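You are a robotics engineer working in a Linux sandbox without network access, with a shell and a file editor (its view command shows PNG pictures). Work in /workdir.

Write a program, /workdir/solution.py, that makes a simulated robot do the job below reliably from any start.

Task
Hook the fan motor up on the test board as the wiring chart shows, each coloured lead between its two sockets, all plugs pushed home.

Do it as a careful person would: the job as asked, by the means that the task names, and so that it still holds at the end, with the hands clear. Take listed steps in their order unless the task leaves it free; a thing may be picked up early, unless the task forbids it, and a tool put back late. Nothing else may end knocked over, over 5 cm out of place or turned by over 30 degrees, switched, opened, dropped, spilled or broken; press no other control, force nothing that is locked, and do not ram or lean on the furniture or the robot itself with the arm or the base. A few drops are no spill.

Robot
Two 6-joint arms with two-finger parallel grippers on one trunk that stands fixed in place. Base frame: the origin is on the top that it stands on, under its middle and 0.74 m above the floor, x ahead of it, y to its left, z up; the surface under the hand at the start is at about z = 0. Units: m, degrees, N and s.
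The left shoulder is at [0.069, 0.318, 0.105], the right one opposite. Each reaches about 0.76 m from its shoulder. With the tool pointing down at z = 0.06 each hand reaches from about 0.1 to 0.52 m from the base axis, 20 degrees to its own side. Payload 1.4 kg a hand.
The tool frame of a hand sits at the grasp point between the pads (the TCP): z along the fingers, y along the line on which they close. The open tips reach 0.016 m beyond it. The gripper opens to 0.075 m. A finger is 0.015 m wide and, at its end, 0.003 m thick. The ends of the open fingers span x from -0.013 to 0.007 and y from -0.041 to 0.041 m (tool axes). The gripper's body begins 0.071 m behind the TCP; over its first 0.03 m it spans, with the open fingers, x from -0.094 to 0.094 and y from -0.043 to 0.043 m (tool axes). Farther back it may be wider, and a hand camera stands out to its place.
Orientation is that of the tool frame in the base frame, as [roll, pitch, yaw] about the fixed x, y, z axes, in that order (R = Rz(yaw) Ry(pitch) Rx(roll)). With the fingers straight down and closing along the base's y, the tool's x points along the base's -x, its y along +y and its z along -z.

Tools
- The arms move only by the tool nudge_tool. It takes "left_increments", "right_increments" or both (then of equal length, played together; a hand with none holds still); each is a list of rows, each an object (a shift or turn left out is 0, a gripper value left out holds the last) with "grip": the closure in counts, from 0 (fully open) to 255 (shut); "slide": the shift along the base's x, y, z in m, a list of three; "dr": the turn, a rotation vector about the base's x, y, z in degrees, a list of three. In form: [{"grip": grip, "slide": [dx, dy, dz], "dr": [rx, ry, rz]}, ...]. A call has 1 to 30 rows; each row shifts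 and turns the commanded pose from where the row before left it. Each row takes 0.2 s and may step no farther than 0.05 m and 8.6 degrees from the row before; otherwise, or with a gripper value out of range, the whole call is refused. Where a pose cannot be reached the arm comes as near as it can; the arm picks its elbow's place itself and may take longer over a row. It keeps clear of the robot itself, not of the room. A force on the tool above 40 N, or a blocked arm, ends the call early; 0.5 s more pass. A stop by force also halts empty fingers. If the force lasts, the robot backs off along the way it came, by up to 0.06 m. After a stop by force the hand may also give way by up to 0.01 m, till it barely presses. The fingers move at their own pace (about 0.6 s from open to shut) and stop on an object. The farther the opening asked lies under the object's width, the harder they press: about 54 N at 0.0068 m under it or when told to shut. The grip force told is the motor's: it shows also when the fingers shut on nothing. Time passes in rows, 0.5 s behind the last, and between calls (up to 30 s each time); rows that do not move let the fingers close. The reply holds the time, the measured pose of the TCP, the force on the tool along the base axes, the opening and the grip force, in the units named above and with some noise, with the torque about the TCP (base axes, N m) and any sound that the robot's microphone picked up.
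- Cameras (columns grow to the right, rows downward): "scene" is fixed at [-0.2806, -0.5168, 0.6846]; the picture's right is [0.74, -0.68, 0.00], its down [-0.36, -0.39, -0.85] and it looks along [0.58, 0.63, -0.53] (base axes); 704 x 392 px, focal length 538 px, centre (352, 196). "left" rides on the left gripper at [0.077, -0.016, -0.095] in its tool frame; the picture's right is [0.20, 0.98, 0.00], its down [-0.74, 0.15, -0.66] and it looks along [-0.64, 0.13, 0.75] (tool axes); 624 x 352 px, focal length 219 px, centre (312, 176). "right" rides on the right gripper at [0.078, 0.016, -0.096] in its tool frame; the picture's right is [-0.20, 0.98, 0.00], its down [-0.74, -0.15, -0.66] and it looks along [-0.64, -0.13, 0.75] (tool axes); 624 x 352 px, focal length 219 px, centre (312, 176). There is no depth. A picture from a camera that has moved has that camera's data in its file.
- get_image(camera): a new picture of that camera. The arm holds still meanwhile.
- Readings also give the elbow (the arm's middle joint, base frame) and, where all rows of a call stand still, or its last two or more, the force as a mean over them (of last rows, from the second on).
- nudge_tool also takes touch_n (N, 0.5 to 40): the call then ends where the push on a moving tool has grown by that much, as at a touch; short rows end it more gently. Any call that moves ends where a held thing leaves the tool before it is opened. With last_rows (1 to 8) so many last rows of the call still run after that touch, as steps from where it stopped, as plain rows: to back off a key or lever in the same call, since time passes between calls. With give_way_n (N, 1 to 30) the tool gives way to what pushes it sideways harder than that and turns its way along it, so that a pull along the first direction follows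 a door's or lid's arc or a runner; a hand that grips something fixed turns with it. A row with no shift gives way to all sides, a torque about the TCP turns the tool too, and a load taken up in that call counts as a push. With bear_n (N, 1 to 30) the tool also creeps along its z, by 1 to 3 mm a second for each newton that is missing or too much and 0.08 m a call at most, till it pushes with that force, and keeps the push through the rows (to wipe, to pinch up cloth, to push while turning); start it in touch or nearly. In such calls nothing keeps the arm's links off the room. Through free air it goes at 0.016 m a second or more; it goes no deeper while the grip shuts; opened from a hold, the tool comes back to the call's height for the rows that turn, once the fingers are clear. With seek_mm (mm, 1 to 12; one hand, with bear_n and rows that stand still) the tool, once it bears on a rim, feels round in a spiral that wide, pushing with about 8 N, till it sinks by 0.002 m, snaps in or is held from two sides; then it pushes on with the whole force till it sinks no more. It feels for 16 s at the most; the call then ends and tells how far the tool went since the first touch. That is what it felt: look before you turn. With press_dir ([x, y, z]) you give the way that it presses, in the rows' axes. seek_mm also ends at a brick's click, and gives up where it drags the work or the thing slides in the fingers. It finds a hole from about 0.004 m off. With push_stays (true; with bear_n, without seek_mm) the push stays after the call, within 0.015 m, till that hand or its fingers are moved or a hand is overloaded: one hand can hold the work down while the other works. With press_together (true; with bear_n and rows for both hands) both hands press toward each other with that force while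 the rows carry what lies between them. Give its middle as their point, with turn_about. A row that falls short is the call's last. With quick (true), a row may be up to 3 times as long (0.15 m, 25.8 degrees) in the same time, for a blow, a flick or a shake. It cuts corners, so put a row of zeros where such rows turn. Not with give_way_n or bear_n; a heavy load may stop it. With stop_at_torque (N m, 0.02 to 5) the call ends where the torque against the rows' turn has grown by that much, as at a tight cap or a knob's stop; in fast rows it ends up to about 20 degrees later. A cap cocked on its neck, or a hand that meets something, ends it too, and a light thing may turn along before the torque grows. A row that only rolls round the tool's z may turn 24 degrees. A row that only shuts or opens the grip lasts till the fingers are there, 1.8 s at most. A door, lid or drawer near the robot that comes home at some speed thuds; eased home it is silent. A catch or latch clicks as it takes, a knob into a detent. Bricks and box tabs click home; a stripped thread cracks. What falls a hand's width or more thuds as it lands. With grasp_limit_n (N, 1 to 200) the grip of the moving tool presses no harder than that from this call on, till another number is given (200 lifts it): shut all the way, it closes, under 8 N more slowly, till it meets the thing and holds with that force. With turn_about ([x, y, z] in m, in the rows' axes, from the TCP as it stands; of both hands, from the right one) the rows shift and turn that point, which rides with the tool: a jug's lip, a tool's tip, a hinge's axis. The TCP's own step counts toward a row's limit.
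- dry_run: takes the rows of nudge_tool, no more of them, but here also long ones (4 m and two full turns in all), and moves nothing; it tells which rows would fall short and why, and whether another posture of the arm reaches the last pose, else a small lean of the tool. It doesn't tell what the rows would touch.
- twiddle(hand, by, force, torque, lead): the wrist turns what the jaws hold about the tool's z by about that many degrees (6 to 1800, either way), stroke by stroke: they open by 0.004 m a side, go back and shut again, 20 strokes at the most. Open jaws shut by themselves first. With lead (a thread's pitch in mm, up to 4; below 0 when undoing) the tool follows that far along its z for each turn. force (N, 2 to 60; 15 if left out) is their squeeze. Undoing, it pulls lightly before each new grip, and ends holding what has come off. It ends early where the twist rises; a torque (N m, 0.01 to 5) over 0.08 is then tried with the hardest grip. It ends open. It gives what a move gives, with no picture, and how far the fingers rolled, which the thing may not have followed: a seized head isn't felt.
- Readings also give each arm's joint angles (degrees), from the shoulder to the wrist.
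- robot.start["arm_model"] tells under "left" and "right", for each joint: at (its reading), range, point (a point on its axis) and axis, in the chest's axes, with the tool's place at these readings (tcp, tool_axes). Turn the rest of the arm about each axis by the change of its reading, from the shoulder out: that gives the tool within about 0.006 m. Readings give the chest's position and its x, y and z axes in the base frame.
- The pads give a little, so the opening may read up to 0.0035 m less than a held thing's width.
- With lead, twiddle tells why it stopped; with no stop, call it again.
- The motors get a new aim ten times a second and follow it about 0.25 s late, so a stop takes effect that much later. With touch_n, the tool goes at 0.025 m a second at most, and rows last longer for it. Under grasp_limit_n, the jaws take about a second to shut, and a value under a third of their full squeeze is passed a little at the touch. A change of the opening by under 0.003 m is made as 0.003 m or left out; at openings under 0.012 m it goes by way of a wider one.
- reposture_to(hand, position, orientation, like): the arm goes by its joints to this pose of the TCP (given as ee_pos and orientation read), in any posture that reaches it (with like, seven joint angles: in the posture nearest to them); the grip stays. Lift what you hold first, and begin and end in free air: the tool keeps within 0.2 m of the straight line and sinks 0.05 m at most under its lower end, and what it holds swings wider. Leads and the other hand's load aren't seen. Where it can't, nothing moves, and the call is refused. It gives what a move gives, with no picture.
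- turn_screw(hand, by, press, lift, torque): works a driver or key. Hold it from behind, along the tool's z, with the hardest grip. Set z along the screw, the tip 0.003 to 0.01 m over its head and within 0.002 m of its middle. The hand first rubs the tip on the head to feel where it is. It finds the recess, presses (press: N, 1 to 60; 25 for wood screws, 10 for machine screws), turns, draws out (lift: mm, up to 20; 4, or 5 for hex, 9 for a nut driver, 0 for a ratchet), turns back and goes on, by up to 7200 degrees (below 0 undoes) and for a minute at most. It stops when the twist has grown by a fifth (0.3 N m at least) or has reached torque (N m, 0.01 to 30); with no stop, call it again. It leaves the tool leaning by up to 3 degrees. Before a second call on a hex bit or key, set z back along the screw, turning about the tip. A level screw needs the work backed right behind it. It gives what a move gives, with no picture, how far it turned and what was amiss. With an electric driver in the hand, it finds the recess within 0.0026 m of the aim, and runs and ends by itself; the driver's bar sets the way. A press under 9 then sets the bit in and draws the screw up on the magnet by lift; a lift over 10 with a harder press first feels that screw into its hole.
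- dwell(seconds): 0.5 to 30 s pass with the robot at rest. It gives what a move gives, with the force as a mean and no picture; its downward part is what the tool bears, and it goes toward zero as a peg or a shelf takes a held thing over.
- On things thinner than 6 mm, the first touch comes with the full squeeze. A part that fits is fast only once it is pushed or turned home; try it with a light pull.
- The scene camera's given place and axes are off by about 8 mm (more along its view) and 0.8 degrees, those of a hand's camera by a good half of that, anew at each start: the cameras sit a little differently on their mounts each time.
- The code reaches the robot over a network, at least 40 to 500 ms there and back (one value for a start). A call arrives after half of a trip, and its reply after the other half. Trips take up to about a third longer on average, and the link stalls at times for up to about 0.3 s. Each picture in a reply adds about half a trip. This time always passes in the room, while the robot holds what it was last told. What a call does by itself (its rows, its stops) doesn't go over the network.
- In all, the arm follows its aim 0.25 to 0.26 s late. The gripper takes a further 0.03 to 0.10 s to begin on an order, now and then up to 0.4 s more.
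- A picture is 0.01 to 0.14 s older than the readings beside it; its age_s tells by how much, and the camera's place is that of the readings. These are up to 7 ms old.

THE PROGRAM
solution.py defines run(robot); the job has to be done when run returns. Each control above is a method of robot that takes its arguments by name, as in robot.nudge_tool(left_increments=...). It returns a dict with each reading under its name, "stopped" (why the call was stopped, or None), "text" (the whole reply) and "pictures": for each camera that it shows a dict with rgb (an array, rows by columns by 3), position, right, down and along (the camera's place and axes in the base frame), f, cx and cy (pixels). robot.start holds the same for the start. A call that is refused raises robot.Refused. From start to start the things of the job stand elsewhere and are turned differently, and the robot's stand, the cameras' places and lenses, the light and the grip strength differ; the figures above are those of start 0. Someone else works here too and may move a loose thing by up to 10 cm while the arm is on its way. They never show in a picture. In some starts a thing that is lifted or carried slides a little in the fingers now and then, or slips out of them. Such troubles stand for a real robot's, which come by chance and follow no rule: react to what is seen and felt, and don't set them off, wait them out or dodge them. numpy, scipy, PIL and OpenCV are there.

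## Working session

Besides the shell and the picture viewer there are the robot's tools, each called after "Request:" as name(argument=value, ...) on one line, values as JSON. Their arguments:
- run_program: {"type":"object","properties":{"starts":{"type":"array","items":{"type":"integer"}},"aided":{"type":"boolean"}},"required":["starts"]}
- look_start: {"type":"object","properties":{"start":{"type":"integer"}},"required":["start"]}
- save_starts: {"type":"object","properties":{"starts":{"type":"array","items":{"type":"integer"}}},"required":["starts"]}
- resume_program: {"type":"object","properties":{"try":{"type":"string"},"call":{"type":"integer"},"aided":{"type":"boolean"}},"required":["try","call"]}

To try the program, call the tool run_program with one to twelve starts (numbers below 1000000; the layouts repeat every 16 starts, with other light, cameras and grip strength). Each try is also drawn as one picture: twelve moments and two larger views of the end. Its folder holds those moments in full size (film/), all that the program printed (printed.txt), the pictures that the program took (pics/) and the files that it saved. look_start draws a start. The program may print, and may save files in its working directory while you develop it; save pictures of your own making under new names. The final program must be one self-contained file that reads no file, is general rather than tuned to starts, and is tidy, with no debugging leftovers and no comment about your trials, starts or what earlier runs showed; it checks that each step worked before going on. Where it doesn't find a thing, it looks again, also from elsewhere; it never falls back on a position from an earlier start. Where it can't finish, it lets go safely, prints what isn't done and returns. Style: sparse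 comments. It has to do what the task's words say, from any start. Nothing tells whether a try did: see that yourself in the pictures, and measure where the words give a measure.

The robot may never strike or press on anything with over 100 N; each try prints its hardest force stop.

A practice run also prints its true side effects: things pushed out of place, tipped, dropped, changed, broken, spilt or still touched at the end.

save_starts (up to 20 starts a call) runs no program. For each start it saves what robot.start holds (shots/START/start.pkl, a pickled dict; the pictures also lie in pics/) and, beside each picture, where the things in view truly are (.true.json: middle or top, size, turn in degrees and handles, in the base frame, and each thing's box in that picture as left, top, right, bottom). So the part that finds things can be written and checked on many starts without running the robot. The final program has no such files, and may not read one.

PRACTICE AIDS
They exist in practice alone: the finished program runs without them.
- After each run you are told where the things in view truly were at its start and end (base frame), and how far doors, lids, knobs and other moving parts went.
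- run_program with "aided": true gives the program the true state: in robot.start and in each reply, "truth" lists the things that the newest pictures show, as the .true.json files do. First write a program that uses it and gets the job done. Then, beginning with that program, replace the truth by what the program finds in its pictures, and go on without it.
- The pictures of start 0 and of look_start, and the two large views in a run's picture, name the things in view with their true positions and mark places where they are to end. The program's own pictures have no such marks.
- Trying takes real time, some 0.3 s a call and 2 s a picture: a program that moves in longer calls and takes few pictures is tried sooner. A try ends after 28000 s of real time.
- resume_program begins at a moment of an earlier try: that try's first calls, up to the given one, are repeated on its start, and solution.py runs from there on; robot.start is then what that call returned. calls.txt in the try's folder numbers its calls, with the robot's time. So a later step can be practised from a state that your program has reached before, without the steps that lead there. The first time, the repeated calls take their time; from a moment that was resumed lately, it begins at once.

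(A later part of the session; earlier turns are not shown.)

```bash
cd /workdir && cat src/cell.py
```

```text
# Boxes in the board's frame, heights from the table: plate, the four blocks, motor, and the chart in steps.
BOXES = np.array([[-0.052, -0.197, 0, 0.259, 0.197, 0.012], [-0.04, 0.098, 0, 0.032, 0.174, DECK],
                  [-0.04, -0.074, 0, 0.032, 0.074, DECK], [-0.04, -0.174, 0, 0.032, -0.098, DECK],
                  [0.078, -0.116, 0, 0.15, 0.104, DECK], [0.18, -0.085, 0, 0.26, 0.075, 0.112]]
                 + [[0.268 + 0.025 * k, -0.217, 0, 0.43, 0.217, 0.045 * (k + 1)] for k in range(6)])
TETHER = 0.3  # how far the fingers may take a plug from its seated mate


def hand_spheres(opening):
    """Centres and radii of the hand in the tool frame; the first two are the fingertips."""
    w = opening / 2
    return np.array([[x, s * y, z, r] for x, y, z, r in (
        (-0.001, w + 0.002, 0.012, 0.004), (-0.008, w + 0.003, -0.008, 0.011), (-0.03, w + 0.01, -0.04, 0.016),
        (-0.084, w + 0.028, -0.066, 0.008), (-0.084, w, -0.066, 0.008), (-0.003, w + 0.028, -0.064, 0.009),
        (-0.075, 0.04, -0.08, 0.015), (-0.044, 0.0, -0.12, 0.04), (0.082, 0.012, -0.1, 0.022),
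        (0.03, 0.0, -0.115, 0.012)) for s in (-1, 1)])


def fingertips(opening):
    return np.array([[0.005, s * (opening / 2 + 0.0012), 0.0145] for s in (-1, 1)])


class Cell:
    """Both arms and the board: calibration, clearances and free travel."""

    def __init__(self, robot):
        self.robot = robot
        self.arms = [Arm(robot, side) for side in ("left", "right")]
        self.board = self.board_guess = None
        self.seated, self.boxes, self.ceiling = set(), BOXES, 0.0
        self.rng, self.doubt = np.random.default_rng(0), 0.0

    def shaken(self, cost):
        """After setbacks, choices of nearly equal cost are made by lot, so that a try is not just repeated."""
        return cost + self.doubt * self.rng.random(np.shape(cost))

    def place(self, points, board=None):
        """From the board's frame, whose origin is on the table under the middle of the near socket row."""
        x, y, yaw = self.board if board is None else board
        return np.asarray(points) @ rot([0, 0, yaw]).T + [x, y, 0]

    def local(self, points):
        return (points - [*self.board[:2], 0]) @ rot([0, 0, self.board[2]])

    def off_plate(self, points):
        local = self.local(points)[..., :2]
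        return norm(np.maximum(np.maximum(BOXES[0, :2] - local, local - BOXES[0, 3:5]), 0))

    def socket(self, name):
        return self.place(SOCKETS[name])

    def mark(self, name, seated):
        self.seated = self.seated | {name} if seated else self.seated - {name}
        posts = [[*(SOCKETS[n] - [0.006, 0.006, 0]), *(SOCKETS[n] + [0.006, 0.006, 0.036])] for n in sorted(self.seated)]
        self.boxes, self.ceiling = np.array([*BOXES, *posts]), 0.12 if self.seated else 0.0

    def other(self, arm):
        return self.arms[arm is self.arms[0]]

    def spheres(self, arm, q, opening):
        p, R, points = arm.frames(q)
        load = [0, 0, 0, 0] if arm.held is None else [*arm.held.tip, 0.004]
        hand = np.r_[[load], hand_spheres(opening), [[*arm.chain.wrist, 0.04]]]
        share = np.zeros((10, 6))
        for row, (joint, t) in zip(share, [(3, 0), (4, 0)] + [(j, t) for j in (2, 1) for t in (0, 0.25, 0.5, 0.75)]):
            row[joint:joint + 2] = 1 - t, t
        centres = np.concatenate([p[..., None, :] + hand[:, :3] @ R.swapaxes(-1, -2), share @ points], -2)
        return centres, np.r_[hand[:, 3], 0.05, 0.04, [0.045] * 8]

    def room(self, points, ceiling=0.0):
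        """Distance from the table, the walls and the board, whose wiring reaches up to `ceiling`."""
        local = self.local(points)
        boxes = np.r_[self.boxes, [[-0.03, -0.17, 0, 0.15, 0.17, ceiling]]]
        gap = np.maximum(boxes[:, :3] - local[..., None, :], local[..., None, :] - boxes[:, 3:])
        apart = norm(np.maximum(gap, 0)) + np.minimum(gap.max(-1), 0)
        return np.min([apart.min(-1), points[..., 2], 0.63 - abs(local[..., 1] + 0.01), 0.45 - local[..., 0]], axis=0)

    def clearance(self, arm, q, opening=OPEN, skip=0, ceiling=None, parked=False):
        """Least gap between the arm and everything else; the first `skip` spheres may touch the work."""
        (centres, radii), other = self.spheres(arm, q, opening), self.other(arm)
        theirs, sizes = self.spheres(other, other.home if parked else other.q, OPEN)
        gaps = [self.room(centres[..., skip:-4, :], self.ceiling if ceiling is None else ceiling) - radii[skip:-4],
                norm(centres[..., :2]) - radii - 0.075, 0.66 - centres[..., 2],
                norm(centres[..., -11:-10, :2] - arm.chain.base[:2]) - 0.08,
                (norm(centres[..., None, :] - theirs) - sizes).min(-1) - radii - 0.035]
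        for own in (*np.moveaxis(centres[..., -4:-1, None, :], -3, 0), *(a.chain.base + 0.04 * UP for a in self.arms)):
            gaps.append(norm(centres[..., :-8, :] - own) - radii[:-8] - 0.063)
        if arm.tether is not None:
            gaps.append(TETHER - norm(centres[..., 1:2, :] - arm.tether))
        return np.concatenate(gaps, -1).min(-1)

    def fits(self, arm, q):
        """Whether the arm can take these postures without meeting the robot itself."""
        return (arm.chain.slack(q) > 0.02) & (self.clearance(arm, np.nan_to_num(q), 0.03, skip=28, parked=True) > -0.006)

    def as_far_as_fits(self, arm, path):
        return list(path[np.cumprod(self.fits(arm, path)) > 0])

    def route(self, arm, q0, q1, opening, margin):
        """Joint vectors from q0 to q1 that keep the margin wherever the two ends allow it."""
        ends = np.array([q0, q1])
        spare = self.clearance(arm, ends, opening) - 0.002

        def reach(a, b):
            path = np.array(sweep(a, b))
            need = np.minimum(margin, (spare + 0.08 * abs(path[:, None] - ends).max(2)).min(1))
            done = path[np.cumprod(self.clearance(arm, path, opening) >= need) > 0]
            return done, len(done) == len(path)

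        def grow(tree, target):
            branch = min(tree, key=lambda nodes: abs(nodes[-1] - target).max())
            done, there = reach(branch[-1], target)
            if len(done):
                tree.append(branch + [done[-1]])
            return there

        trees = [[q0]], [[q1]]
        for k in range(450):
            margin *= 0.99
            mine, theirs = trees[k % 2], trees[1 - k % 2]
            if k:
                spread = self.rng.normal(size=6) * [0.2, 0.25, 0.25, 0.3, 0.3, 0.1] - [0, 0.2, 0.1, 0.2, 0, 0]
                target = (ends[k % 2] if k % 3 else ends.mean(0)) + (0.5 + k / 300) * spread
                grow(mine, np.clip(target, arm.chain.lo + 0.05, arm.chain.hi - 0.05))
            if grow(theirs, mine[-1][-1]):
                break
        else:
            raise Setback(f"no free way for the {arm.side} arm")
        stops = trees[0][-1] + trees[1][-1][-2::-1]
        stops = [q0] + [q for a, b in zip(stops, stops[1:]) for q in sweep(a, b)]
        path, i = [], 0
        while i < len(stops) - 1:
            j = next(j for j in range(len(stops) - 1, i, -1) if j == i + 1 or reach(stops[i], stops[j])[1])
            path, i = path + sweep(stops[i], stops[j]), j
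        return path

    def choose_home(self, arm):
        """A folded posture that leaves the other arm as much of the work as the room allows."""
        q = np.radians(vector(*np.meshgrid(range(-100, 101, 10), (-50, -35, -20), (80, 95, 110), (45, 70), 90, 0))).reshape(-1, 6)
        work = self.place(plane_grid(-0.2, 0.21, -0.35, 0.36, 0.18, 0.1)).reshape(-1, 3)
        centres, radii = self.spheres(arm, q, OPEN)
        apart = (norm(centres[:, :, None] - work) - radii[:, None]).min(1)
        arm.home = q[np.argmin(np.exp(-apart / 0.1).sum(1) - 1e3 * np.minimum(self.clearance(arm, q, parked=True), 0.04))]

    def park(self, arm):
        if abs(arm.home - arm.q).max() > 0.1:
            self.travel(arm, arm.home, margin=0.04)

    def travel(self, arm, q, grip=None, height=None, then=(), via=(), margin=0.02):
        """Goes up, across and down again to q; unless that is its home, the other arm makes room first."""
        def ladder(end):
            p, R = arm.pose(end)
            rise = (max(self.ceiling, 0.06) + 0.05 if height is None else height) - p[2]
            steps = arm.joints(p + np.linspace(0, max(rise, 0), 2 + int(max(rise, 0) / 0.03))[1:, None] * UP, R)
            return [end, *self.as_far_as_fits(arm, steps)] if rise > 0.005 else [end]

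        if q is not arm.home:
            self.park(self.other(arm))
        up, down = ladder(arm.want), ladder(q)
        across = self.tour(arm, [up[-1], *via, down[-1]], arm.opening if grip is None else grip, margin)
        if grip is not None and len(up) > 1:
            arm.run(up[1:])
            up = up[-1:]
        arm.run([*up[1:], *across, *down[-2::-1], *then], grip)

    def tour(self, arm, stops, opening, margin):
        return [q for a, b in zip(stops, stops[1:]) for q in self.route(arm, a, b, opening, margin)]

    def sight(self, arm, view, rough=False):
        """Adds the sockets that a picture shows to the calibration."""
        index, uv = match_sockets(view, self.place(SOCKET_XYZ), *((0.012, 0.07) if rough else (0.003, 0.012)))
        if len(index) >= (6 if rough else 2):
            arm.sightings.append((view.q, view.loads, index, uv))
            self.fit()

    def fit(self):
        n = len(ERROR_SIGMA)

        def misses(arm, error, board):
            sockets, out = self.place(SOCKET_XYZ, board), [np.zeros(0)]
            if arm.sightings:
                q, loads, indices, pixels = zip(*arm.sightings)
                cameras = arm.camera(*arm.pose(np.array(q), np.array(loads), error), error)
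                out += [(arm.lens.project(sockets[index], *camera) - uv).ravel() / 0.7
                        for index, uv, *camera in zip(indices, pixels, *cameras)]
            if arm.tip_pixels is not None:
                camera = arm.camera(np.zeros(3), np.eye(3), error)
                out.append((arm.lens.project(fingertips(OPEN), *camera) - arm.tip_pixels).ravel() / 0.4)
            return np.concatenate(out)

        sigma = np.r_[ERROR_SIGMA, ERROR_SIGMA, 0.02, 0.02, 0.02]
        for _ in range(3):
            x = np.r_[self.arms[0].error, self.arms[1].error, self.board - self.board_guess]
            H, g = np.diag(sigma ** -2.0), x / sigma ** 2
            for k, arm in enumerate(self.arms):
                r, own = misses(arm, arm.error, self.board), np.r_[k * n:k * n + n, 2 * n:2 * n + 3]
                J = np.array([misses(arm, arm.error + e[:n], self.board + e[n:]) - r
                              for e in 1e-6 * np.eye(n + 3)]).T / 1e-6
                weight = 1 / np.maximum(1, abs(r) / 1.5) ** 1.5
                H[np.ix_(own, own)] += J.T * weight @ J
                g[own] += J.T @ (weight * r)
                arm.misfit = 0.7 * float(np.median(abs(r))) if len(r) else math.inf
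            x -= np.linalg.solve(H, g)
            self.arms[0].error, self.arms[1].error, self.board = x[:n], x[n:2 * n], self.board_guess + x[2 * n:]

    def outlooks(self, arm, low, high, targets, slant, margin, lean=0.6):
        """Random free postures with the tool in a box of the board's frame, the targets that each one sees, and the rays."""
        count = 5000
        p = self.place(self.rng.uniform(low, high, (count, 3)))
        R = tool_axes(bearing(p - arm.chain.base) + self.rng.uniform(-1.9, 1.9, count),
                      self.rng.uniform(-0.75, lean, count), self.rng.uniform(-0.5, 0.5, count))
        q = arm.joints(p, R)
        keep = np.flatnonzero((arm.chain.slack(q) > 0.08) & (q[:, 2] > 0.65))[:1200]
        keep = keep[self.clearance(arm, q[keep], parked=True) > margin]
        position, axes = arm.camera(p[keep], R[keep])
        u, v = np.moveaxis(arm.lens.project(targets, position[:, None], axes) - arm.lens.centre, -1, 0)
        rays = targets - position[:, None]
        seen = (abs(u) < 280) & (abs(v) < 155) & ((v < -40) | (abs(u) > 100 + np.minimum(v + 40, 80)))
        return q[keep], seen & (norm(rays) < -rays[..., 2] / math.cos(slant)), rays

    def locate_board(self):
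        pictures = self.robot.start["pictures"]
        for _ in range(4):
            for name in ("scene", "left", "right"):
                votes, board = find_board(View(pictures[name]))
                if votes > 7:
                    self.board = self.board_guess = board
                    for arm in self.arms:
                        self.choose_home(arm)
                    return
            for arm in self.arms:
                arm.run(sweep(arm.want, arm.want - [0, 0.15, 0, 0, 0, 0]))
            pictures = {name: self.robot.get_image(camera=name)["pictures"][name] for name in pictures}
        raise Setback("the test board is not in sight")

    def calibrate(self, arm):
        """Looks at the sockets from postures that differ as much as they can."""
        arm.error, arm.sightings, arm.tip_pixels, arm.misfit = np.zeros(len(ERROR_SIGMA)), [], None, math.inf
        q, seen, _ = self.outlooks(arm, [-0.1, -0.27, 0.08], [0.1, 0.27, 0.18], self.place(SOCKET_XYZ), 1.1, 0.055)
        good = (seen.sum(1) >= 7) & seen[:, 8:].any(1)
        if good.sum() < 8:
            raise Setback(f"the {arm.side} hand has no good view of the board")
        q, worth = q[good], 0.02 * seen[good].sum(1)
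        chosen, views = [worth.argmax()], []
        while len(chosen) < 8:
            chosen.append((worth + norm((q[:, None] - q[chosen]) * [1.5, 1, 1, 1, 1, 0.7]).min(1)).argmax())
        while chosen:
            k = min(chosen, key=lambda k: abs(q[k] - arm.q).max()) if views else chosen[0]
            chosen.remove(k)
            self.travel(arm, q[k], OPEN, height=0, then=[q[k]], margin=0.05)
            views.append(arm.look())
            self.sight(arm, views[-1], rough=len(arm.sightings) < 4)
        self.find_fingertips(arm, views)
        self.fit()
        if len(arm.sightings) < 5 or arm.misfit > 0.6:
            raise Setback(f"the {arm.side} camera's pictures do not agree")

    def find_fingertips(self, arm, views):
        """The fingers are what stays dark in every picture."""
        grey = cv2.resize(np.max([v.log.mean(2) for v in views], 0), None, fx=4, fy=4, interpolation=cv2.INTER_LINEAR)
        grey, tips = np.exp(grey), []
        for u, v in 4 * arm.lens.project(fingertips(OPEN), *arm.camera(np.zeros(3), np.eye(3))):
            u0, v0 = int(u) - 120, int(v) - 120
            patch = grey[v0:v0 + 260, u0:u0 + 240]
            labels = cv2.connectedComponents((patch < np.mean(np.percentile(patch, [5, 70]))).astype(np.uint8))[1]
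            rows, cols = np.nonzero(labels == np.bincount(labels[-1], weights=labels[-1] > 0).argmax())
            tips.append([(u0 + cols[rows < rows.min() + 6].mean() + 0.5) / 4, (v0 + rows.min()) / 4])
        if 110 < np.linalg.norm(np.subtract(*tips)) < 150:
            arm.tip_pixels = np.array(tips)
```

```bash
cd /workdir && cat src/see.py src/plugs.py src/find.py
```

```text
DECK = 0.046
SOCKETS = {name: np.array([0.0, y, DECK]) for name, y in
           zip("N L IN 1 2 3 A B".split(), (0.154, 0.118, 0.054, 0.018, -0.018, -0.054, -0.118, -0.154))}
SOCKETS.update({name: np.array([0.118, 0.084 - 0.036 * i, DECK])
                for i, name in enumerate("COM LOW MID HI RUN AUX".split())})
WIRING = {"blue": ("N", "COM"), "brown": ("L", "IN"), "white": ("1", "LOW"), "yellow": ("2", "MID"),
          "red": ("3", "HI"), "black": ("A", "RUN"), "purple": ("B", "AUX")}  # as on the chart
MATES = {a: b for ends in WIRING.values() for a, b in (ends, ends[::-1])}
SOCKET_XYZ = np.array(list(SOCKETS.values()))
SOCKET_TINT = np.array([-0.15] * 2 + [0.0] * 4 + [-0.9] * 2 + [0.33] * 6)


def blur(image, sigma):
    return cv2.GaussianBlur(image, (0, 0), sigma)


class View:
    """A picture with the best known pose of its camera."""

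    def __init__(self, picture, position=None, axes=None):
        self.rgb = picture["rgb"]
        self.f, self.centre = picture["f"], np.array([picture["cx"], picture["cy"]])
        given = Rotation.from_matrix(np.c_[picture["right"], picture["down"], picture["along"]]).as_matrix()
        self.position = np.array(picture["position"], float) if position is None else position
        self.axes = given if axes is None else axes
        self.log = np.log(self.rgb.astype(np.float32) + 8)

    def project(self, points, position=None, axes=None):
        d = (points - (self.position if position is None else position)) @ (self.axes if axes is None else axes)
        return self.centre + self.f * d[..., :2] / np.maximum(d[..., 2:], 1e-3)

    def ray(self, uv):
        uv = np.asarray(uv, float)
        return np.concatenate([(uv - self.centre) / self.f, np.ones_like(uv[..., :1])], -1) @ self.axes.T

    def on_plane(self, uv, z):
        d = self.ray(uv)
        return self.position + d * (z - self.position[2]) / d[..., 2:]

    def shows(self, points, margin=2):
        uv = self.project(points)
        return ((uv > margin) & (uv < np.array(self.rgb.shape[1::-1]) - margin)).all(-1)

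    def sample(self, image, points):
        uv = np.clip(self.project(points) - 0.5, -1e3, 1e4).astype(np.float32)
        return cv2.remap(image, uv[..., 0], uv[..., 1], cv2.INTER_LINEAR, borderMode=cv2.BORDER_REPLICATE)


def plane_grid(x0, x1, y0, y1, z, step):
    return np.stack(np.broadcast_arrays(np.arange(x0, x1, step)[:, None], np.arange(y0, y1, step)[None], z), -1)


def ring(inner, outer, angle=0.0, spread=4.0):
    y, x = np.mgrid[-13:14, -13:14]
    r = np.hypot(x, y)
    k = np.clip(r - inner + 0.5, 0, 1) * np.clip(outer - r + 0.5, 0, 1) * (abs(wrap(np.arctan2(y, x) - angle)) < spread)
    return (k / k.sum()).astype(np.float32)


DISC_SECTORS = [ring(9.8, 11.8, a, 0.5) - ring(4.5, 6.8, a, 0.6) for a in np.arange(8) * math.pi / 4]


def disc_maps(view, grid):
    """On a millimetre grid: how much each spot looks like a socket's dark disc, and the tint round it."""
    flat = view.sample(view.log, grid)
    grey = flat.mean(2)
    sectors = np.sort([cv2.filter2D(grey, -1, k) for k in DISC_SECTORS], 0)
    seen = cv2.erode(view.shows(grid).astype(np.uint8), np.ones((21, 21), np.uint8))
    tint = cv2.filter2D(flat[..., 2] - flat[..., 0], -1, ring(9.8, 11.8))
    return np.minimum(1.5 * sectors[0], sectors[2]) * seen, tint


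def find_board(view):
    """The number of sockets that agree, and x, y and yaw of the middle of the near row."""
    grid = plane_grid(0.1, 0.65, -0.6, 0.6, DECK, 0.001)
    score, tint = disc_maps(view, grid)
    layers = {t: cv2.dilate(np.clip(score / 0.3, 0, 1) * (abs(tint - t) < 0.35), np.ones((7, 7), np.uint8))
              for t in set(SOCKET_TINT)}
    best = (0.0, None)
    for yaw in np.radians([0, -2, 2, -4, 4, -7, 7, -10, 10]):
        cells = np.round(SOCKET_XYZ @ rot([0, 0, yaw]).T * 1000).astype(int)
        votes = sum(np.roll(layers[t], (-i, -j), (0, 1)) for (i, j, _), t in zip(cells, SOCKET_TINT))
        votes = blur(votes, 1.5)
        top = np.unravel_index(votes.argmax(), votes.shape)
        if votes[top] > best[0] + 0.5:
            best = (float(votes[top]), np.r_[grid[top][:2], yaw])
    return best


def find_discs(view, sockets, reach):
    """Rows of pixel position and tint, for the dark discs within reach of these sockets."""
    (x0, y0, _), (x1, y1, _) = sockets.min(0) - reach - 0.015, sockets.max(0) + reach + 0.015
    grid = plane_grid(x0, x1, y0, y1, sockets[0, 2], 0.001)
    score, tint = disc_maps(view, grid)
    turn = np.arange(24) * math.pi / 12
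    spokes, radii = np.c_[np.cos(turn), np.sin(turn), 0 * turn], np.arange(0.0052, 0.0115, 0.0003)
    basis = np.c_[np.ones(24), spokes[:, :2], np.cos(2 * turn), np.sin(2 * turn)]
    grey, found = np.exp(view.log.mean(2)), []
    for i, j in np.argwhere((score == cv2.dilate(score, np.ones((15, 15), np.uint8))) & (score > 0.2)):
        spot = grid[i, j].copy()
        for _ in range(2):
            edge = np.maximum(np.diff(view.sample(grey, spot + spokes[:, None] * radii[:, None])), 0) ** 3 + 1e-9
            rim = edge @ (radii[1:] - 0.00015) / edge.sum(1)
            fit = np.linalg.lstsq(basis, rim, rcond=None)[0]
            spot[:2] += fit[1:3]
        if np.std(rim - basis @ fit) < 0.0004:
            found.append([*view.project(spot), tint[i, j]])
    return np.array(found).reshape(-1, 3)


def match_sockets(view, sockets, shift, turn):
    """Which sockets the picture shows, and where; the camera may be off by this shift and turn."""
    reach = min(0.06, 3 * shift + 0.6 * turn)
    discs = find_discs(view, sockets, reach)
    if not len(discs):
        return np.zeros(0, int), np.zeros((0, 2))
    sigma = np.array([shift] * 3 + [turn] * 3)
    barred = 1e3 * ((abs(discs[:, 2:] - SOCKET_TINT) > 0.35) | ((sockets - view.position) @ view.axes[:, 2] < 0.02))
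    apart = np.linalg.norm(view.on_plane(discs[:, :2], sockets[0, 2])[:, None] - sockets, axis=2)

    def predict(x):
        return view.project(sockets, view.position + x[:3], rot(x[3:]) @ view.axes)

    best = (0.0, [])
    for seed in np.argwhere((apart < reach) & (barred == 0)):
        pairs, x = [tuple(seed)], np.zeros(6)
        if pairs[0] in best[1]:
            continue
        for _ in range(5):
            uv = predict(x)
            J = np.stack([(predict(x + 1e-5 * e) - uv) / 1e-5 for e in np.eye(6)], -1)
            d, s = np.array(pairs).T
            A, r = J[s].reshape(-1, 6) / 0.6, (discs[d, :2] - uv[s]).ravel() / 0.6
            cov = np.linalg.inv(A.T @ A + np.diag(sigma ** -2.0))
            x = x + cov @ (A.T @ r - x / sigma ** 2)
            miss = discs[:, None, :2] - predict(x)
            weight = np.linalg.inv(J @ cov @ J.transpose(0, 2, 1) + np.eye(2))
            m = np.einsum("dsi,sij,dsj->ds", miss, weight, miss) + barred
            pairs = [(i, j) for i, j in enumerate(m.argmin(1)) if m[i, j] < 10 and m[:, j].argmin() == i] or pairs
        score = sum(8 - m[i, j] / 2 for i, j in pairs) - ((x / sigma) ** 2).sum() / 2
        if score > best[0]:
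            best = (score, pairs)
    d, s = np.array(best[1], int).reshape(-1, 2).T
    return s, discs[d, :2]


# Mean and spread of lightness, log red/green and log green/blue, measured against the table top.
PLASTICS = {"blue": [[-0.43, -0.58, -0.86], [0.35, 0.12, 0.14]], "brown": [[-0.71, 0.27, 0.1], [0.3, 0.045, 0.08]],
            "white": [[0.3, -0.14, -0.24], [0.3, 0.035, 0.06]], "yellow": [[-0.22, 0.03, 1.1], [0.35, 0.06, 0.25]],
            "red": [[-0.67, 0.98, -0.15], [0.35, 0.2, 0.09]], "black": [[-1.15, -0.12, -0.23], [0.3, 0.04, 0.08]],
            "purple": [[-0.38, 0.29, -0.98], [0.35, 0.08, 0.17]]}
SURFACES = np.array([[[0, 0, 0], [0.35, 0.035, 0.07]], [[-0.66, 0.07, 0.01], [0.45, 0.04, 0.09]],
                     [[0.29, -0.11, -0.16], [0.3, 0.03, 0.05]], [[0.14, -0.15, -0.26], [0.3, 0.03, 0.05]],
                     [[0.11, -0.04, 0.28], [0.35, 0.03, 0.08]], [[0.04, -0.28, -0.34], [0.35, 0.04, 0.06]]])
CONTRAST = {"black": 0.8, "brown": 0.9}  # shadows blur the outline of dark plugs
RADIUS, PIN, HOLD = 0.0065, 0.017, 0.033
RANGE = 0.35
# Points of a plug's outline: distance from the tip, from the axis, outward normal along and across, and weight.
OUTLINE = np.array([[s, side * t, ns, side * nt, w] for side in (-1, 1) for s, t, ns, nt, w in
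                    [(s, RADIUS, 0, 1, 1) for s in (0.02, 0.025, 0.03, 0.035, 0.041)]
                    + [(PIN, 0.0039, -1, 0, 1), (PIN, 0.005, -0.9, 0.3, 1), (0.047, 0.0053, 0.3, 0.95, 1),
                       (0.052, 0.0038, 0.3, 0.95, 1), (0.06, 0.002, 0, 1, 0.7), (0.067, 0.002, 0, 1, 0.5)]])


class Plug:
    """A plug's place: the tip of its pin, and the way that it points."""

    def __init__(self, tip, axis, score=0.0):
        self.tip, self.axis, self.score = tip, axis, score

    def at(self, distance):
        return self.tip - distance * self.axis

    def near(self, other, gap=0.012):
        return norm(self.at(HOLD) - other.at(HOLD)) < gap


def climb(score, start, spread, rng, rounds=8):
    """Cross-entropy search for the best score near `start`."""
    mean, cov = np.array(start, float), np.diag(np.square(spread))
    for _ in range(rounds):
        x = rng.multivariate_normal(mean, cov, 160, method="cholesky")
        elite = x[np.argsort(-score(x))[:20]]
        mean, cov = elite.mean(0), 0.25 * cov + 0.9 * np.cov(elite.T)
    return mean, float(score(mean[None])[0])


class Scene:
    """A hand camera's picture, sorted by colour with the help of what is known to stand in it."""

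    def __init__(self, cell, arm, view):
        self.cell, self.view, self.odds, self.shares = cell, view, {}, {}
        h, w = view.rgb.shape[:2]
        rays = view.ray(np.stack(np.meshgrid(np.arange(2, w, 4), np.arange(2, h, 4)), -1))
        boxes = np.r_[[[-0.03 - cell.board[0], -0.6, -1, 0.43, 0.6, 0]], cell.boxes].reshape(-1, 2, 3)
        t = (boxes - cell.local(view.position)) / (rays @ rot([0, 0, cell.board[2]]) + 1e-9)[..., None, None, :]
        near = t.min(-2).max(-1)
        near = np.where((near > 0) & (near < t.max(-2).min(-1)), near, 9.0)
        self.depth, surface = near.min(-1), np.where(near.min(-1) < 9, near.argmin(-1), len(boxes))
        self.hidden = cv2.resize((surface >= len(SURFACES)).astype(np.uint8), (w, h), interpolation=cv2.INTER_NEAREST)
        self.hide_robot(arm)
        tone = view.log @ np.array([[1 / 3, 1, 0], [1 / 3, -1, 1], [1 / 3, 0, -1]], np.float32)
        known = self.hidden[2::4, 2::4] == 0
        light = tone[2::4, 2::4][known] - SURFACES[surface[known], 0]
        self.tone = tone - (np.median(light, 0) if len(light) > 50 else 0).astype(np.float32)

    def hide_robot(self, arm):
        view, w = self.view, self.view.opening / 2
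        finger = np.array([[x, w + y, z] for y0, y1, z, xs in ((-0.0005, 0.0035, 0.016, (0.007, -0.007)),
                                                               (-0.0005, 0.032, -0.066, (0.008, -0.094)))
                           for x in xs for y in (y0, y1)] + [[0.008, w + 0.029, -0.048]])
        palm = np.array([[x, y, z] for x in (-0.094, 0.008) for y in (-0.05, 0.05) for z in (-0.066, -0.09)])
        p, R = view.tool
        for part in (finger, finger * [1, -1, 1], palm):
            cv2.fillConvexPoly(self.hidden, cv2.convexHull(view.project(p + part @ R.T).astype(np.int32)), 1)
        other = self.cell.other(arm)
        centres, radii = self.cell.spheres(other, other.q, other.opening)
        feet = [a.chain.base + [0, y, 0] for a in self.cell.arms for y in (-0.065, 0, 0.065)] + [np.zeros(3)]
        self.hide(np.r_[centres, feet], np.r_[radii + 0.015, [0.05] * 7])

    def hide(self, centres, radii):
        ball = unit(np.random.default_rng(0).normal(size=(40, 3)))
        for centre, radius in zip(centres, radii):
            if (centre - self.view.position) @ self.view.axes[:, 2] > radius + 0.01:
                outline = cv2.convexHull(self.view.project(centre + radius * ball).astype(np.int32))
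                cv2.fillConvexPoly(self.hidden, outline, 1)

    def share(self, colour):
        """For each pixel, how much of it shows this plastic."""
        if not self.odds:
            kinds = {**PLASTICS, **{k: SURFACES[k] for k in (0, 1, 4, 5)}}
            tone = blur(self.tone, 0.6)
            odds = {k: (1 + np.square((tone - mean) / spread).sum(-1) / 5) ** -4 / spread.prod()
                    for k, (mean, spread) in zip(kinds, np.array(list(kinds.values()), np.float32))}
            total = sum(odds.values())
            self.odds = {k: odds[k] / total for k in PLASTICS}
        if colour not in self.shares:
            rgb = self.view.rgb.astype(np.float32)
            sure = cv2.morphologyEx((self.odds[colour] > 0.5).astype(np.float32), cv2.MORPH_OPEN, np.ones((3, 3)))
            own, ground = (blur(rgb * mask[..., None], 4) / (blur(mask, 4)[..., None] + 1e-4)
                           for mask in (sure, 1 - cv2.dilate(sure, np.ones((5, 5)))))
            mix = ((rgb - ground) * (own - ground)).sum(-1) / (np.square(own - ground).sum(-1) + 200)
            stray = np.square(rgb - ground - mix[..., None] * (own - ground)).sum(-1) / (np.square(rgb).sum(-1) + 3000)
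            mix = np.clip(2 * mix - 0.5, 0, 1) * np.minimum(100 * blur(sure, 4), 1) * np.exp(-stray / 0.006)
            self.shares[colour] = blur(np.maximum(mix, self.odds[colour]), 0.7)
        return self.shares[colour]

    def masked(self, colour):
        image = np.where(self.hidden, np.float32(np.nan), self.share(colour))
        image[[0, -1]] = image[:, [0, -1]] = np.nan
        return image

    def match(self, image, tip, axis, width=1.0):
        """How well the picture shows plugs at these places, from 0 to 1."""
        ray = tip - 0.03 * axis - self.view.position
        side = unit(np.cross(axis, ray))
        back = np.cross(side, unit(ray))
        s, t, ns, nt, weight = OUTLINE.T
        bulge = abs((unit(ray) * axis).sum(-1, keepdims=True)) * np.sqrt(RADIUS ** 2 - t ** 2) * (ns < 0)
        edge = tip[:, None] - s[:, None] * axis[:, None] + t[:, None] * side[:, None] - bulge[..., None] * back[:, None]
        width = width * np.maximum(1.3 * norm(ray) / self.view.f, 0.0014)[:, None, None]
        step = width * (ns[:, None] * back[:, None] + nt[:, None] * side[:, None])
        inner, outer = self.view.sample(image, edge - step), self.view.sample(image, edge + step)
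        return np.nan_to_num(inner - outer) @ weight / weight.sum()

    def covers(self, points):
        """Whether the picture would show a plug there."""
        ray = points - self.view.position
        free = 1 - cv2.dilate(self.hidden, np.ones((15, 15), np.uint8))
        return (self.view.shows(points, 12) & (norm(ray) < RANGE - 0.03) & (-unit(ray)[:, 2] > 0.4)
                & (self.view.sample(free, points[None])[0] > 0))

    def spots(self, colour):
        """Places where this plastic shows as a patch as wide as a plug."""
        solid = ((self.share(colour) > 0.4) & (self.hidden == 0)).astype(np.uint8)
        depth = cv2.resize(self.depth, solid.shape[::-1], interpolation=cv2.INTER_NEAREST)
        pixels = blur(cv2.distanceTransform(solid, cv2.DIST_L2, 5), 1.0)
        width, found = pixels * depth / self.view.f, []
        peaks = (pixels == cv2.dilate(pixels, np.ones((9, 9)))) & (pixels > 2) & (width > 0.0035) & (width < 0.016)
        for v, u in sorted(np.argwhere(peaks), key=lambda at: abs(width[tuple(at)] - RADIUS)):
            ray = self.view.ray([u + 0.5, v + 0.5])
            spot = self.view.position + ray * (depth[v, u] - RADIUS / max(-ray[2], 0.3))
            if -unit(ray)[2] > 0.35 and norm(spot - self.view.position) < RANGE and all(norm(spot - other) > 0.02 for other in found):
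                found.append(spot)
        return found[:8]


def fit_plug(scenes, colour, spot):
    """The plug that best explains the pictures near this place; one that rests on something is preferred."""
    cell, images = scenes[0].cell, [scene.masked(colour) for scene in scenes]

    def shape(x):
        axis = np.cos(x[:, 4:]) * level(x[:, 3]) + np.sin(x[:, 4:]) * UP
        return x[:, :3] + 0.03 * axis, axis

    def score(x, width=1.0):
        tip, axis = shape(x)
        gap = (cell.room(tip[:, None] - [[0], [PIN], [0.043]] * axis[:, None]) - [0.002, RADIUS, RADIUS]).min(1)
        return (np.mean([scene.match(image, tip, axis, width=width) for scene, image in zip(scenes, images)], 0)
                - 0.03 * np.log1p((gap / 0.0015) ** 2) - 0.03 * np.log1p((x[:, 4] / 0.07) ** 2))

    yaw, along, across = (a.ravel() for a in np.meshgrid(np.arange(24) * math.pi / 12, np.arange(-3, 4), [-1, 0, 1]))
    seeds = np.c_[spot + 0.004 * along[:, None] * level(yaw) + 0.003 * across[:, None] * level(yaw + 1.57), yaw, 0 * yaw]
    rough = score(seeds, 1.8)
    seeds = seeds[[rough.argmax(), np.argmax(rough - (np.cos(yaw - yaw[rough.argmax()]) > -0.5))]]
    x, best = max((climb(score, seed, [0.003, 0.003, 0.002, 0.15, 0.08], cell.rng) for seed in seeds), key=lambda r: r[1])
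    return Plug(*(part[0] for part in shape(x[None])), best / CONTRAST.get(colour, 1))


def find_plugs(scene, colour):
    found = []
    for plug in sorted((fit_plug([scene], colour, spot) for spot in scene.spots(colour)), key=lambda plug: -plug.score):
        if plug.score > 0.35 and not any(plug.near(other) for other in found):
            found.append(plug)
    return found


class Finder:
    """Keeps track of the loose plugs, and searches for them."""

    def __init__(self, cell):
        self.cell, self.known, self.duds = cell, {colour: [] for colour in PLASTICS}, []
        grid = cell.place(plane_grid(-0.33, 0.42, -0.58, 0.59, RADIUS, 0.025)).reshape(-1, 3)
        for height in (0.012, DECK):
            grid[cell.room(grid) < 0, 2] = height + RADIUS
        self.grid = grid[(cell.room(grid) > 0) & (grid[:, 0] > 0)]

    def trust(self, plug):
        """A plug's score, less what speaks against it: the print on the board, or a grip that found nothing."""
        on_board = self.cell.off_plate(plug.at(HOLD)) == 0
        return plug.score - 0.3 * on_board - 0.12 * sum(plug.near(dud) for dud in self.duds)

    def trusted(self, colour, least=0.5):
        return sorted((plug for plug in self.known[colour] if self.trust(plug) > least), key=self.trust)[::-1]

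    def look(self, arm):
        scene = Scene(self.cell, arm, arm.look())
        for colour, old in self.known.items():
            found = find_plugs(scene, colour)
            self.known[colour] = found + [plug for plug in old if not scene.covers(plug.at(np.c_[[PIN, 0.05]])).all()
                                          and not any(plug.near(new, 0.02) for new in found)]
        return scene

    def search(self, colour, hints, anchor):
        """Looks where a plug is most likely, then farther afield, until one shows."""
        cell, local = self.cell, self.cell.local(self.grid)
        outside = norm(np.maximum(abs(local[:, :2] - [0.1, 0]) - [0.155, 0.2], 0))
        weight = np.where(outside > 0, np.exp(-outside / 0.1), 0.2) * (0.02 if hints else 1)
        weight = weight + sum(np.exp(-norm(self.grid - hint) / 0.04) for hint in hints)
        if anchor is not None:
            weight = weight * (norm(self.grid - anchor) < TETHER + 0.12)
        self.known[colour] = []
        outlooks = [cell.outlooks(arm, [-0.25, -0.5, 0.07], [0.3, 0.5, 0.22], self.grid, 0.95, 0.035) for arm in cell.arms]
        for k in range(12 if anchor is None else 4):
            options = []
            for arm, (q, seen, rays) in zip(cell.arms, outlooks):
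                worth = (seen * np.clip((RANGE - norm(rays)) / 0.15, 0, 1)) @ weight / weight.sum()
                worth *= np.exp(-0.25 * abs(q - arm.q).max(1))
                options.append((worth.max(), arm, q[worth.argmax()]))
            _, arm, q = max(options, key=lambda option: option[0])
            cell.travel(arm, q, OPEN, then=[q])
            scene = self.look(arm)
            if self.trusted(colour, 0.55 - 0.025 * k):
                return self.trusted(colour, 0.55 - 0.025 * k)
            weight = weight * np.where(scene.covers(self.grid), 0.1, 0.9)
            weight = weight + sum(0.05 * weight.sum() * np.exp(-norm(self.grid - plug.at(HOLD)) / 0.015)
                                  for plug in self.trusted(colour, 0.35) if plug.score > 0.35)
        return []
```

```bash
cd /workdir && cat src/moves.py
```

```text
GRIP = np.array([-0.002, 0.0, 0.0107])  # where a plug's axis is to pass between the pads
LEAN = 0.27  # of the hand, with the plug upright in it
HOME = 0.0177
HOVER = 0.05
RELEASE = 0.026
OUTLET = np.array([-0.07, 0.0, -0.04])  # where the lead of an upright plug leaves the hand
HEADINGS = np.radians(np.arange(-180, 180, 7.5))
# Sides of the blocks against which a plug can be turned upright: x, y and the way they face.
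WALLS = np.array([[x, s * y, s * facing] for s in (-1, 1) for x, y, facing in (
    (0.032, 0.156, 0), (0.032, 0.138, 0), (-0.04, 0.136, math.pi), (-0.04, 0.036, math.pi),
    (-0.022, 0.174, math.pi / 2), (0.014, 0.174, math.pi / 2))])


def in_hand(angle, point=GRIP, length=HOLD):
    axis = vector(np.sin(angle), 0, np.cos(angle))
    return Plug(point + length * axis, axis)


def angle_of(held):
    return math.atan2(held.axis[0], held.axis[2])


def is_plug(opening):
    return 0.0105 < opening < 0.0138


def strain(cell, arm, q, opening, skip=3):
    """Cost of working in these postures: near joint limits, at full stretch, or close to things."""
    slack = arm.chain.slack(q)
    cost, ok = np.full(slack.shape, np.inf), slack > 0.03
    if ok.any():
        gap = cell.clearance(arm, q[ok], opening, skip, 0.0, parked=True)
        cost[ok] = np.where(gap > 0.0, np.exp(-slack[ok] / 0.1) + 2 * np.exp(-q[ok][:, 2] / 0.25) + np.exp(-gap / 0.003), np.inf)
    return cost


def grips(cell, arm, plug, others):
    """Ways to take a plug: cost, joint vectors, the plug's angle in the hand, and the opening."""
    angle, roll = (np.radians(a).reshape(-1, 1) for a in np.meshgrid(np.arange(-99, 100, 6), np.arange(0, 360, 10)))
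    across = unit(np.cross(plug.axis, [1e-3, 0, 1]))
    y = np.cos(roll) * across + np.sin(roll) * np.cross(plug.axis, across)
    normal = np.cross(y, plug.axis)
    R = np.stack([np.sin(angle) * plug.axis + np.cos(angle) * normal, y, np.cos(angle) * plug.axis - np.sin(angle) * normal], -1)
    keep = (R[:, 2, 2] < -0.7) & (abs(y[:, 2]) < 0.36)
    R, angle, tilt = R[keep], angle[keep, 0], abs(y[keep, 2])
    p = plug.at(HOLD) - R @ GRIP
    q, options = arm.joints(p, R), []
    base = 4 * tilt + np.where(cell.fits(arm, arm.joints(p + HOVER * UP, R)), 0, np.inf)
    for opening, extra in ((0.035, 0), (0.027, 0.3), (0.021, 0.8)):
        tips = p[:, None] + hand_spheres(opening)[:2, :3] @ R.swapaxes(1, 2)
        blocked = np.maximum(0.0045 - cell.room(tips + 0.006 * UP), 0).sum(1)
        for other in others:
            apart = norm(tips[:, :, None] - other.at(np.c_[[0.02, 0.027, 0.034, 0.041, 0.048]])).min((1, 2))
            blocked += 0.3 * np.maximum(0.012 - apart, 0)
        options.append((base + extra + blocked / 0.001 + strain(cell, arm, q, opening), q, angle, np.full(len(q), opening)))
    return [np.concatenate(part) for part in zip(*options)]


def pivot_path(cell, arm, held, wall):
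    """Joint vectors that carry a held plug's pin against a wall until the plug stands upright."""
    angle, point = angle_of(held), held.at(HOLD)
    side = 1 if angle > LEAN else -1
    first = np.clip(angle - 0.8, LEAN, 0.66) if side > 0 else np.clip(angle + 0.8, -0.2, LEAN)
    slant, t = abs(angle - first), np.linspace(0, 1, 11)
    gap = np.interp(t, [0, 1], [max(HOLD * math.sin(slant), RADIUS) + 0.014, RADIUS - 0.003 * abs(angle - LEAN)])
    height = np.interp(t, [0.2, 1], [min(0.052, 0.029 + HOLD * math.cos(slant)), 0.0545])
    facing = wall[2] + cell.board[2]
    R = tool_axes(facing + (side < 0) * math.pi, np.interp(t, [0.2, 0.9], [first, LEAN - 0.08 * side]))
    return arm.joints(cell.place([*wall[:2], 0]) + gap[:, None] * level(facing) + height[:, None] * UP - R @ point, R)


def best_wall(cell, arm, held, stops):
    """The cost of the best wall on a way through these points, and that wall."""
    q = np.array([pivot_path(cell, arm, held, wall)[[0, 5, -1]] for wall in WALLS])
    spots = cell.place(WALLS * [1, 1, 0])
    busy = sum(0.15 * np.exp(-(norm((spots - cell.socket(name))[:, :2]) / 0.07) ** 2) for name in cell.seated)
    cost = cell.shaken(strain(cell, arm, q, 0.012).max(1) + busy + sum(norm(spots - stop) for stop in stops))
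    return cost.min(), WALLS[cost.argmin()]


def heading_costs(cell, arm, held, name):
    """For each heading, the cost of pushing a held plug into this socket."""
    R = tool_axes(HEADINGS, angle_of(held))
    q = arm.joints(cell.socket(name) + np.array([-HOME, 0.05])[:, None, None] * UP - R @ held.tip, R)
    cost = strain(cell, arm, q, RELEASE).max(0) + 0.05 * np.nan_to_num(q[0, :, 5] ** 2)
    return np.where(cell.fits(arm, arm.press(q[0], held.tip, -20 * UP)), cost, np.inf)


def pinch_costs(cell, name, outlet, mate):
    """For each heading, the risk that the lead, on its way to `mate`, gets under its own plug."""
    return 2 * np.maximum(0.3 - outlet * level(bearing(mate - cell.socket(name))) @ level(HEADINGS).T, 0)


def slack_costs(cell, name, outlet):
    """For each heading, the risk that the finished lead comes to lie on a free socket."""
    heap = cell.socket(name) + 0.06 * outlet * level(HEADINGS)
    return sum(0.7 * np.exp(-(norm(heap - cell.socket(other)) / 0.06) ** 2)
               for other in sorted(SOCKETS.keys() - cell.seated - {name, MATES[name]}))


def inspection(cell, arm, q):
    """A posture above a grip from which the camera looks down on the plug."""
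    p, R = arm.pose(q)
    lean, turn = -math.asin(R[2, 0]), np.radians([0, 10, 20, 30, 40])
    above = arm.joints(p + HOVER * UP, R @ rot(turn[:, None] * [0, 1, 0]))
    return above[np.argmin(strain(cell, arm, above, OPEN).clip(0, 9) + 3 * np.maximum(lean - turn, 0) + turn)]


def take(cell, arm, q, angle, opening):
    """From above a plug, goes down and shuts the fingers on it."""
    p, R = arm.pose(q)
    heights = np.array([0.04, 0.028, 0.016, 0.008, 0.002, -0.002])
    path = list(arm.joints(p + heights[:, None] * UP, R))
    arm.run(arm.line(p + heights[0] * UP, R) + arm.run_up(path[:3]), opening, grasp_limit_n=200)
    if norm(arm.pose()[0] - arm.pose(path[2])[0]) > 0.004:
        arm.run(arm.run_up(path[:3]))
    arm.run(path[3:], free=False)
    shut(arm, opening)
    arm.held, arm.outlet = in_hand(angle), 1 if angle > 0 else -1


def shut(arm, opening):
    arm.run([], 0, hold=4)
    if not is_plug(arm.opening):
        arm.run([], opening, hold=2)
        raise Setback("the fingers did not shut on a plug")


def pivot(cell, arm, wall):
    """Turns the plug upright in a light grip."""
    path, outward = pivot_path(cell, arm, arm.held, wall), level(wall[2] + cell.board[2])
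    turned, point = angle_of(arm.held) - LEAN, arm.held.at(HOLD)
    carry(cell, arm, path[0])
    arm.run([], 0, hold=4, grasp_limit_n=3)
    force = np.interp(np.arange(len(path)), [1, 4, 10], [0, 1.0, 2.2])
    path = arm.press(path, point, -force[:, None, None] * outward)
    arm.run([*path[1:], path[-1]], free=False)
    arm.run([], 0, hold=3, grasp_limit_n=200)
    arm.held = in_hand(LEAN, point - [0.005 * turned, 0, 0])
    flat = arm.pose()
    if not is_plug(arm.opening):
        raise Setback("the plug slipped off the pads")
    R = tool_axes(bearing(-flat[1][:, 0]), LEAN)
    spot = cell.place([*wall[:2], DECK - 0.009]) - R @ arm.held.tip
    path = arm.joints(spot + np.array([0.012, 0.012, 0.008, 0.004, 0, -0.004, -0.006])[:, None] * outward, R)
    arm.run([*path, *2 * [arm.press(path[-1], arm.held.tip, -outward)]], free=False)
    touched = (arm.pose()[0] - arm.pose(arm.want)[0]) @ outward > 0.004
    held = gauge(cell, arm, wall, flat)
    arm.run([arm.q, path[0]], free=False)
    if not touched or abs(angle_of(held) - LEAN) > 0.33:
        raise Setback("the plug did not come upright in the fingers")
    arm.held = held


def gauge(cell, arm, wall, flat):
    """Where the plug sits in the hand, from two poses in which it touched the wall: with its barrel, and with its pin."""
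    outward, foot = level(wall[2] + cell.board[2]), cell.place([*wall[:2], 0])
    shift, angle = (a.ravel() for a in np.meshgrid(np.arange(-0.016, 0.016, 0.0002), np.arange(-0.7, 0.7, 0.015)))
    plugs = in_hand(LEAN + angle[:, None], (arm.held.at(HOLD) + shift[:, None] * [1, 0, 0])[:, None])
    s = np.arange(0.002, 0.034, 0.001)
    cost = (shift / 0.006) ** 2 + (angle / 0.2) ** 2
    for p, R in (flat, arm.pose()):
        points = p + plugs.at(s[:, None]) @ R.T
        gap = (points - foot) @ outward - np.where(s < PIN, 0.002, RADIUS) + np.maximum(points[..., 2] - DECK + 0.001, 0) * 2
        cost += (gap.min(1) / 0.0004) ** 2
    return Plug(plugs.tip[cost.argmin(), 0], plugs.axis[cost.argmin(), 0])


def aloft(cell, arm, point, near):
    """A posture much like `near` in which the held plug's lead hangs down from about this point, and its cost."""
    turn, shift = cell.rng.normal(size=(2, 2500, 3)) * [[[0.6] * 3], [[0.02, 0.02, 0.015]]]
    R = rot(turn) @ arm.pose(near)[1]
    q = arm.joints(point + shift - R @ (OUTLET * [arm.outlet, 1, 1]), R)
    cost = 0.4 * norm(q - near) + 2 * np.maximum(-arm.outlet * R[:, 2, 0] - 0.5, 0) + (norm(shift) / 0.04) ** 2
    ok = np.flatnonzero(arm.chain.slack(q) > 0.12)
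    if not len(ok):
        return np.inf, near
    gap = cell.clearance(arm, q[ok], arm.opening, parked=True)
    cost = cost[ok] + np.where(gap > 0.025, np.exp((0.025 - gap) / 0.015), np.inf) + 2 * np.exp(-q[ok, 2] / 0.25)
    return cost.min(), q[ok[cost.argmin()]] if cost.min() < np.inf else near


def carry(cell, arm, q, height=None, then=()):
    """Takes a held plug to q. A lead whose other end is plugged in goes high over that end, clear of the other plugs."""
    via = []
    if arm.tether is not None and norm(arm.pose(q)[0] - arm.pose()[0]) > 0.05:
        cost, top = aloft(cell, arm, arm.tether + 0.27 * UP, (arm.want + q) / 2)
        via = [top] if cost < np.inf else []
    cell.travel(arm, q, height=height, then=then, via=via)


class Socket:
    """An arm's work at one socket, with an upright plug whose lead runs to `mate`."""

    def __init__(self, cell, arm, name, held, mate):
        self.cell, self.arm, self.name, self.held, self.mate = cell, arm, name, held, mate
        self.tried = []

    def face(self):
        """Chooses the hand's heading, unlike those that were tried before."""
        cost = heading_costs(self.cell, self.arm, self.held, self.name)
        cost += pinch_costs(self.cell, self.name, self.arm.outlet, self.mate)
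        cost += slack_costs(self.cell, self.name, self.arm.outlet) * (MATES[self.name] in self.cell.seated)
        cost += sum(0.6 * np.exp(-(wrap(HEADINGS - heading) / 0.35) ** 2) for heading in self.tried)
        if cost.min() == np.inf:
            raise Setback(f"socket {self.name} is out of reach")
        self.tried.append(HEADINGS[self.cell.shaken(cost).argmin()])
        self.R = tool_axes(self.tried[-1], angle_of(self.held))
        self.place, self.shift = self.cell.socket(self.name), np.zeros(3)

    def joints(self, offset, turn=(0, 0, 0)):
        R = rot(turn) @ self.R
        q = self.arm.joints(self.place + self.shift + offset - R @ self.held.tip, R)
        if self.arm.chain.slack(q).min() < -0.05:
            raise Setback(f"socket {self.name} is at the edge of the arm's reach")
        return q

    def push(self, offset, force, turn=(0, 0, 0)):
        return self.arm.press(self.joints(offset, turn), self.held.tip, -force * UP)

    def tip(self):
        return self.arm.where(self.held.tip) - self.place

    def sight(self):
        """Corrects the socket's place by the sockets round it that the hand's camera sees."""
        view, sockets = self.arm.look(), self.cell.place(SOCKET_XYZ)
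        index, uv = match_sockets(view, sockets, 0.002, 0.008)
        weight = np.exp(-norm(sockets[index] - self.place) / 0.03)
        self.place = self.place + weight @ (view.on_plane(uv, DECK) - sockets[index]) / (weight.sum() + 0.03)

    def land(self, spot):
        stroke = list(self.joints(spot + np.array([0.012, 0.006, 0.001])[:, None] * UP))
        self.arm.run(self.arm.run_up(stroke) + [self.push(spot - 0.002 * UP, 1.5), self.push(spot - 0.003 * UP, 2.5)], free=False)
        if self.tip()[2] > -0.003:
            self.shift -= np.clip(self.tip() - spot, -0.004, 0.004) * [0.7, 0.7, 0]

    def wiggle(self, spot):
        circle = 0.006 * level(np.arange(7) * math.pi / 3)
        self.arm.run([self.push(spot + step - 0.003 * UP, 2) for step in (*circle, 0)], free=False, lead=False)

    def approach(self):
        """Comes in with the lead trailing, finds the socket in a picture and the plug's length by touching the block."""
        self.face()
        beside, out = 0.009 * self.R[:, 1] * [1, 1, 0], self.arm.outlet * level(self.tried[-1])
        way = [(0, 0.016), (0, 0.035), (0, 0.06)] + [(0, 0.085), (0.035, 0.085), (0.07, 0.085)] * (self.arm.tether is not None)
        points = self.place + beside + np.array(way) @ [out, UP]
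        path = self.cell.as_far_as_fits(self.arm, self.arm.joints(points - self.R @ self.held.tip, self.R))[::-1]
        if not path:
            raise Setback(f"socket {self.name} is out of reach")
        carry(self.cell, self.arm, path[0], max(self.arm.pose(path[0])[0][2], 0.15), path[1:])
        self.sight()
        for _ in range(2):
            self.land(beside)
            excess = self.tip()[2]
            self.held.tip = self.held.at(-excess)
            if abs(excess) < 0.005:
                break
        if not 0.028 < self.held.tip[2] < 0.054:
            raise Setback("the plug has shifted in the fingers")

    def enter(self):
        """Sets the pin down wherever the hole is most likely, and wiggles it, until it sinks."""
        grid = plane_grid(-0.012, 0.0121, -0.008, 0.0081, 0, 0.0005)
        odds = (1 + np.square(grid / [0.004, 0.0022, 1]).sum(-1)) ** -2.5
        spots = grid @ rot(bearing(self.R[:, 0]) * UP).T
        for _ in range(12):
            spot = spots.reshape(-1, 3)[blur(odds, 2.5).argmax()]
            self.land(spot)
            if self.tip()[2] > -0.003:
                self.wiggle(spot)
            if self.tip()[2] < -0.003:
                return True
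            odds *= 1 - 0.92 * np.exp(-(norm(spots - self.tip() * [1, 1, 0]) / 0.002) ** 4)
        return False

    def shove(self, force, rock):
        """Pushes or pulls along the socket, rocking the plug about its tip so that it cannot jam."""
        aim = max(self.tip()[2] - math.copysign(0.006, force), -HOME) * UP
        turns = [rock * r * level(k * math.pi / 3) for k, r in enumerate([0.5, 0.8, 1, 1, 1, 1, 0.8, 0.6, 0.3]) if rock]
        self.arm.run([self.push(aim, force, turn) for turn in [(0, 0, 0), *turns, (0, 0, 0)]], free=False, lead=False)

    def seat(self, limit):
        """Pushes harder and harder until the plug is heard to snap in, and then once more."""
        for force, rock in ((7, 0), (12, 0), (12, 0.11), (17, 0.12), (22, 0.12)):
            if force <= limit and not self.arm.snapped:
                self.shove(force, rock)
        if self.arm.snapped:
            self.shove(12, 0.05)

    def clear(self, width):
        """Pushes leads away from the socket, with the pin sliding round it on the block."""
        turn = self.cell.rng.choice([-1, 1]) * np.arange(14) * math.pi / 5 + self.cell.rng.choice([0, math.pi])
        spots = np.interp(np.arange(14), [0, 2], [0.25, 1])[:, None] * level(turn) * [0.025, width, 0]
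        self.land(spots[0])
        self.arm.run([self.push(spot - 0.002 * UP, 1.5) for spot in spots[1:]], free=False)
        self.arm.run([self.joints(spots[-1] + 0.02 * UP), self.joints(0.02 * UP)], free=False)

    def insert(self):
        """Whether the plug went home. A lead under its collar holds it up; then it comes out for another go."""
        for k, limit in enumerate((12, 12, 12, 22)):
            self.approach()
            if k:
                self.clear(0.012 + 0.001 * k)
            if not self.enter():
                return False
            self.held.tip = self.held.tip - self.tip() * [1, 1, 0] @ self.R
            self.arm.snapped = False
            with attempt():
                self.seat(limit)
            if self.arm.snapped:
                return True
            self.pull()
            if not is_plug(self.arm.opening):
                raise Setback("the plug slipped out of the fingers")
        return False

    def pull(self):
        for force in (2, 6, 10, 14, 19, 24, 28):
            if self.tip()[2] < -0.001:
                self.shove(-force, 0.05 * (force > 9))
        if self.tip()[2] < -0.001:
            self.cell.mark(self.name, True)
            let_go(self.cell, self.arm)
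            raise Setback(f"the plug does not come out of socket {self.name}")
        self.arm.run([self.joints(0.025 * UP)])
        self.arm.popped = False

    def grasp(self):
        """Takes hold of the plug that stands in the socket."""
        def stroke():
            return list(self.joints(np.c_[[-0.05, -0.035, -0.02, -0.01, 0]] * self.R[:, 2] - HOME * UP))

        self.arm.outlet = 1
        self.face()
        self.cell.travel(self.arm, stroke()[0], RELEASE)
        self.sight()
        self.arm.run(self.arm.run_up(stroke()), free=False, grasp_limit_n=200)
        shut(self.arm, RELEASE)
        p, R = self.arm.pose()
        self.held.tip = (self.place - HOME * UP - p) @ R * [1, 0, 1]
        self.arm.held = self.held


def let_go(cell, arm):
    """Takes the load off, opens a little and draws back along the fingers."""
    p, R = arm.pose()
    arm.run([arm.q], free=False, lead=False)
    arm.run([], max(RELEASE, arm.opening), hold=2)
    arm.held = arm.tether = None
    arm.run(cell.as_far_as_fits(arm, arm.joints(p - np.array([0.015, 0.03, 0.05])[:, None] * R[:, 2], R)))
```

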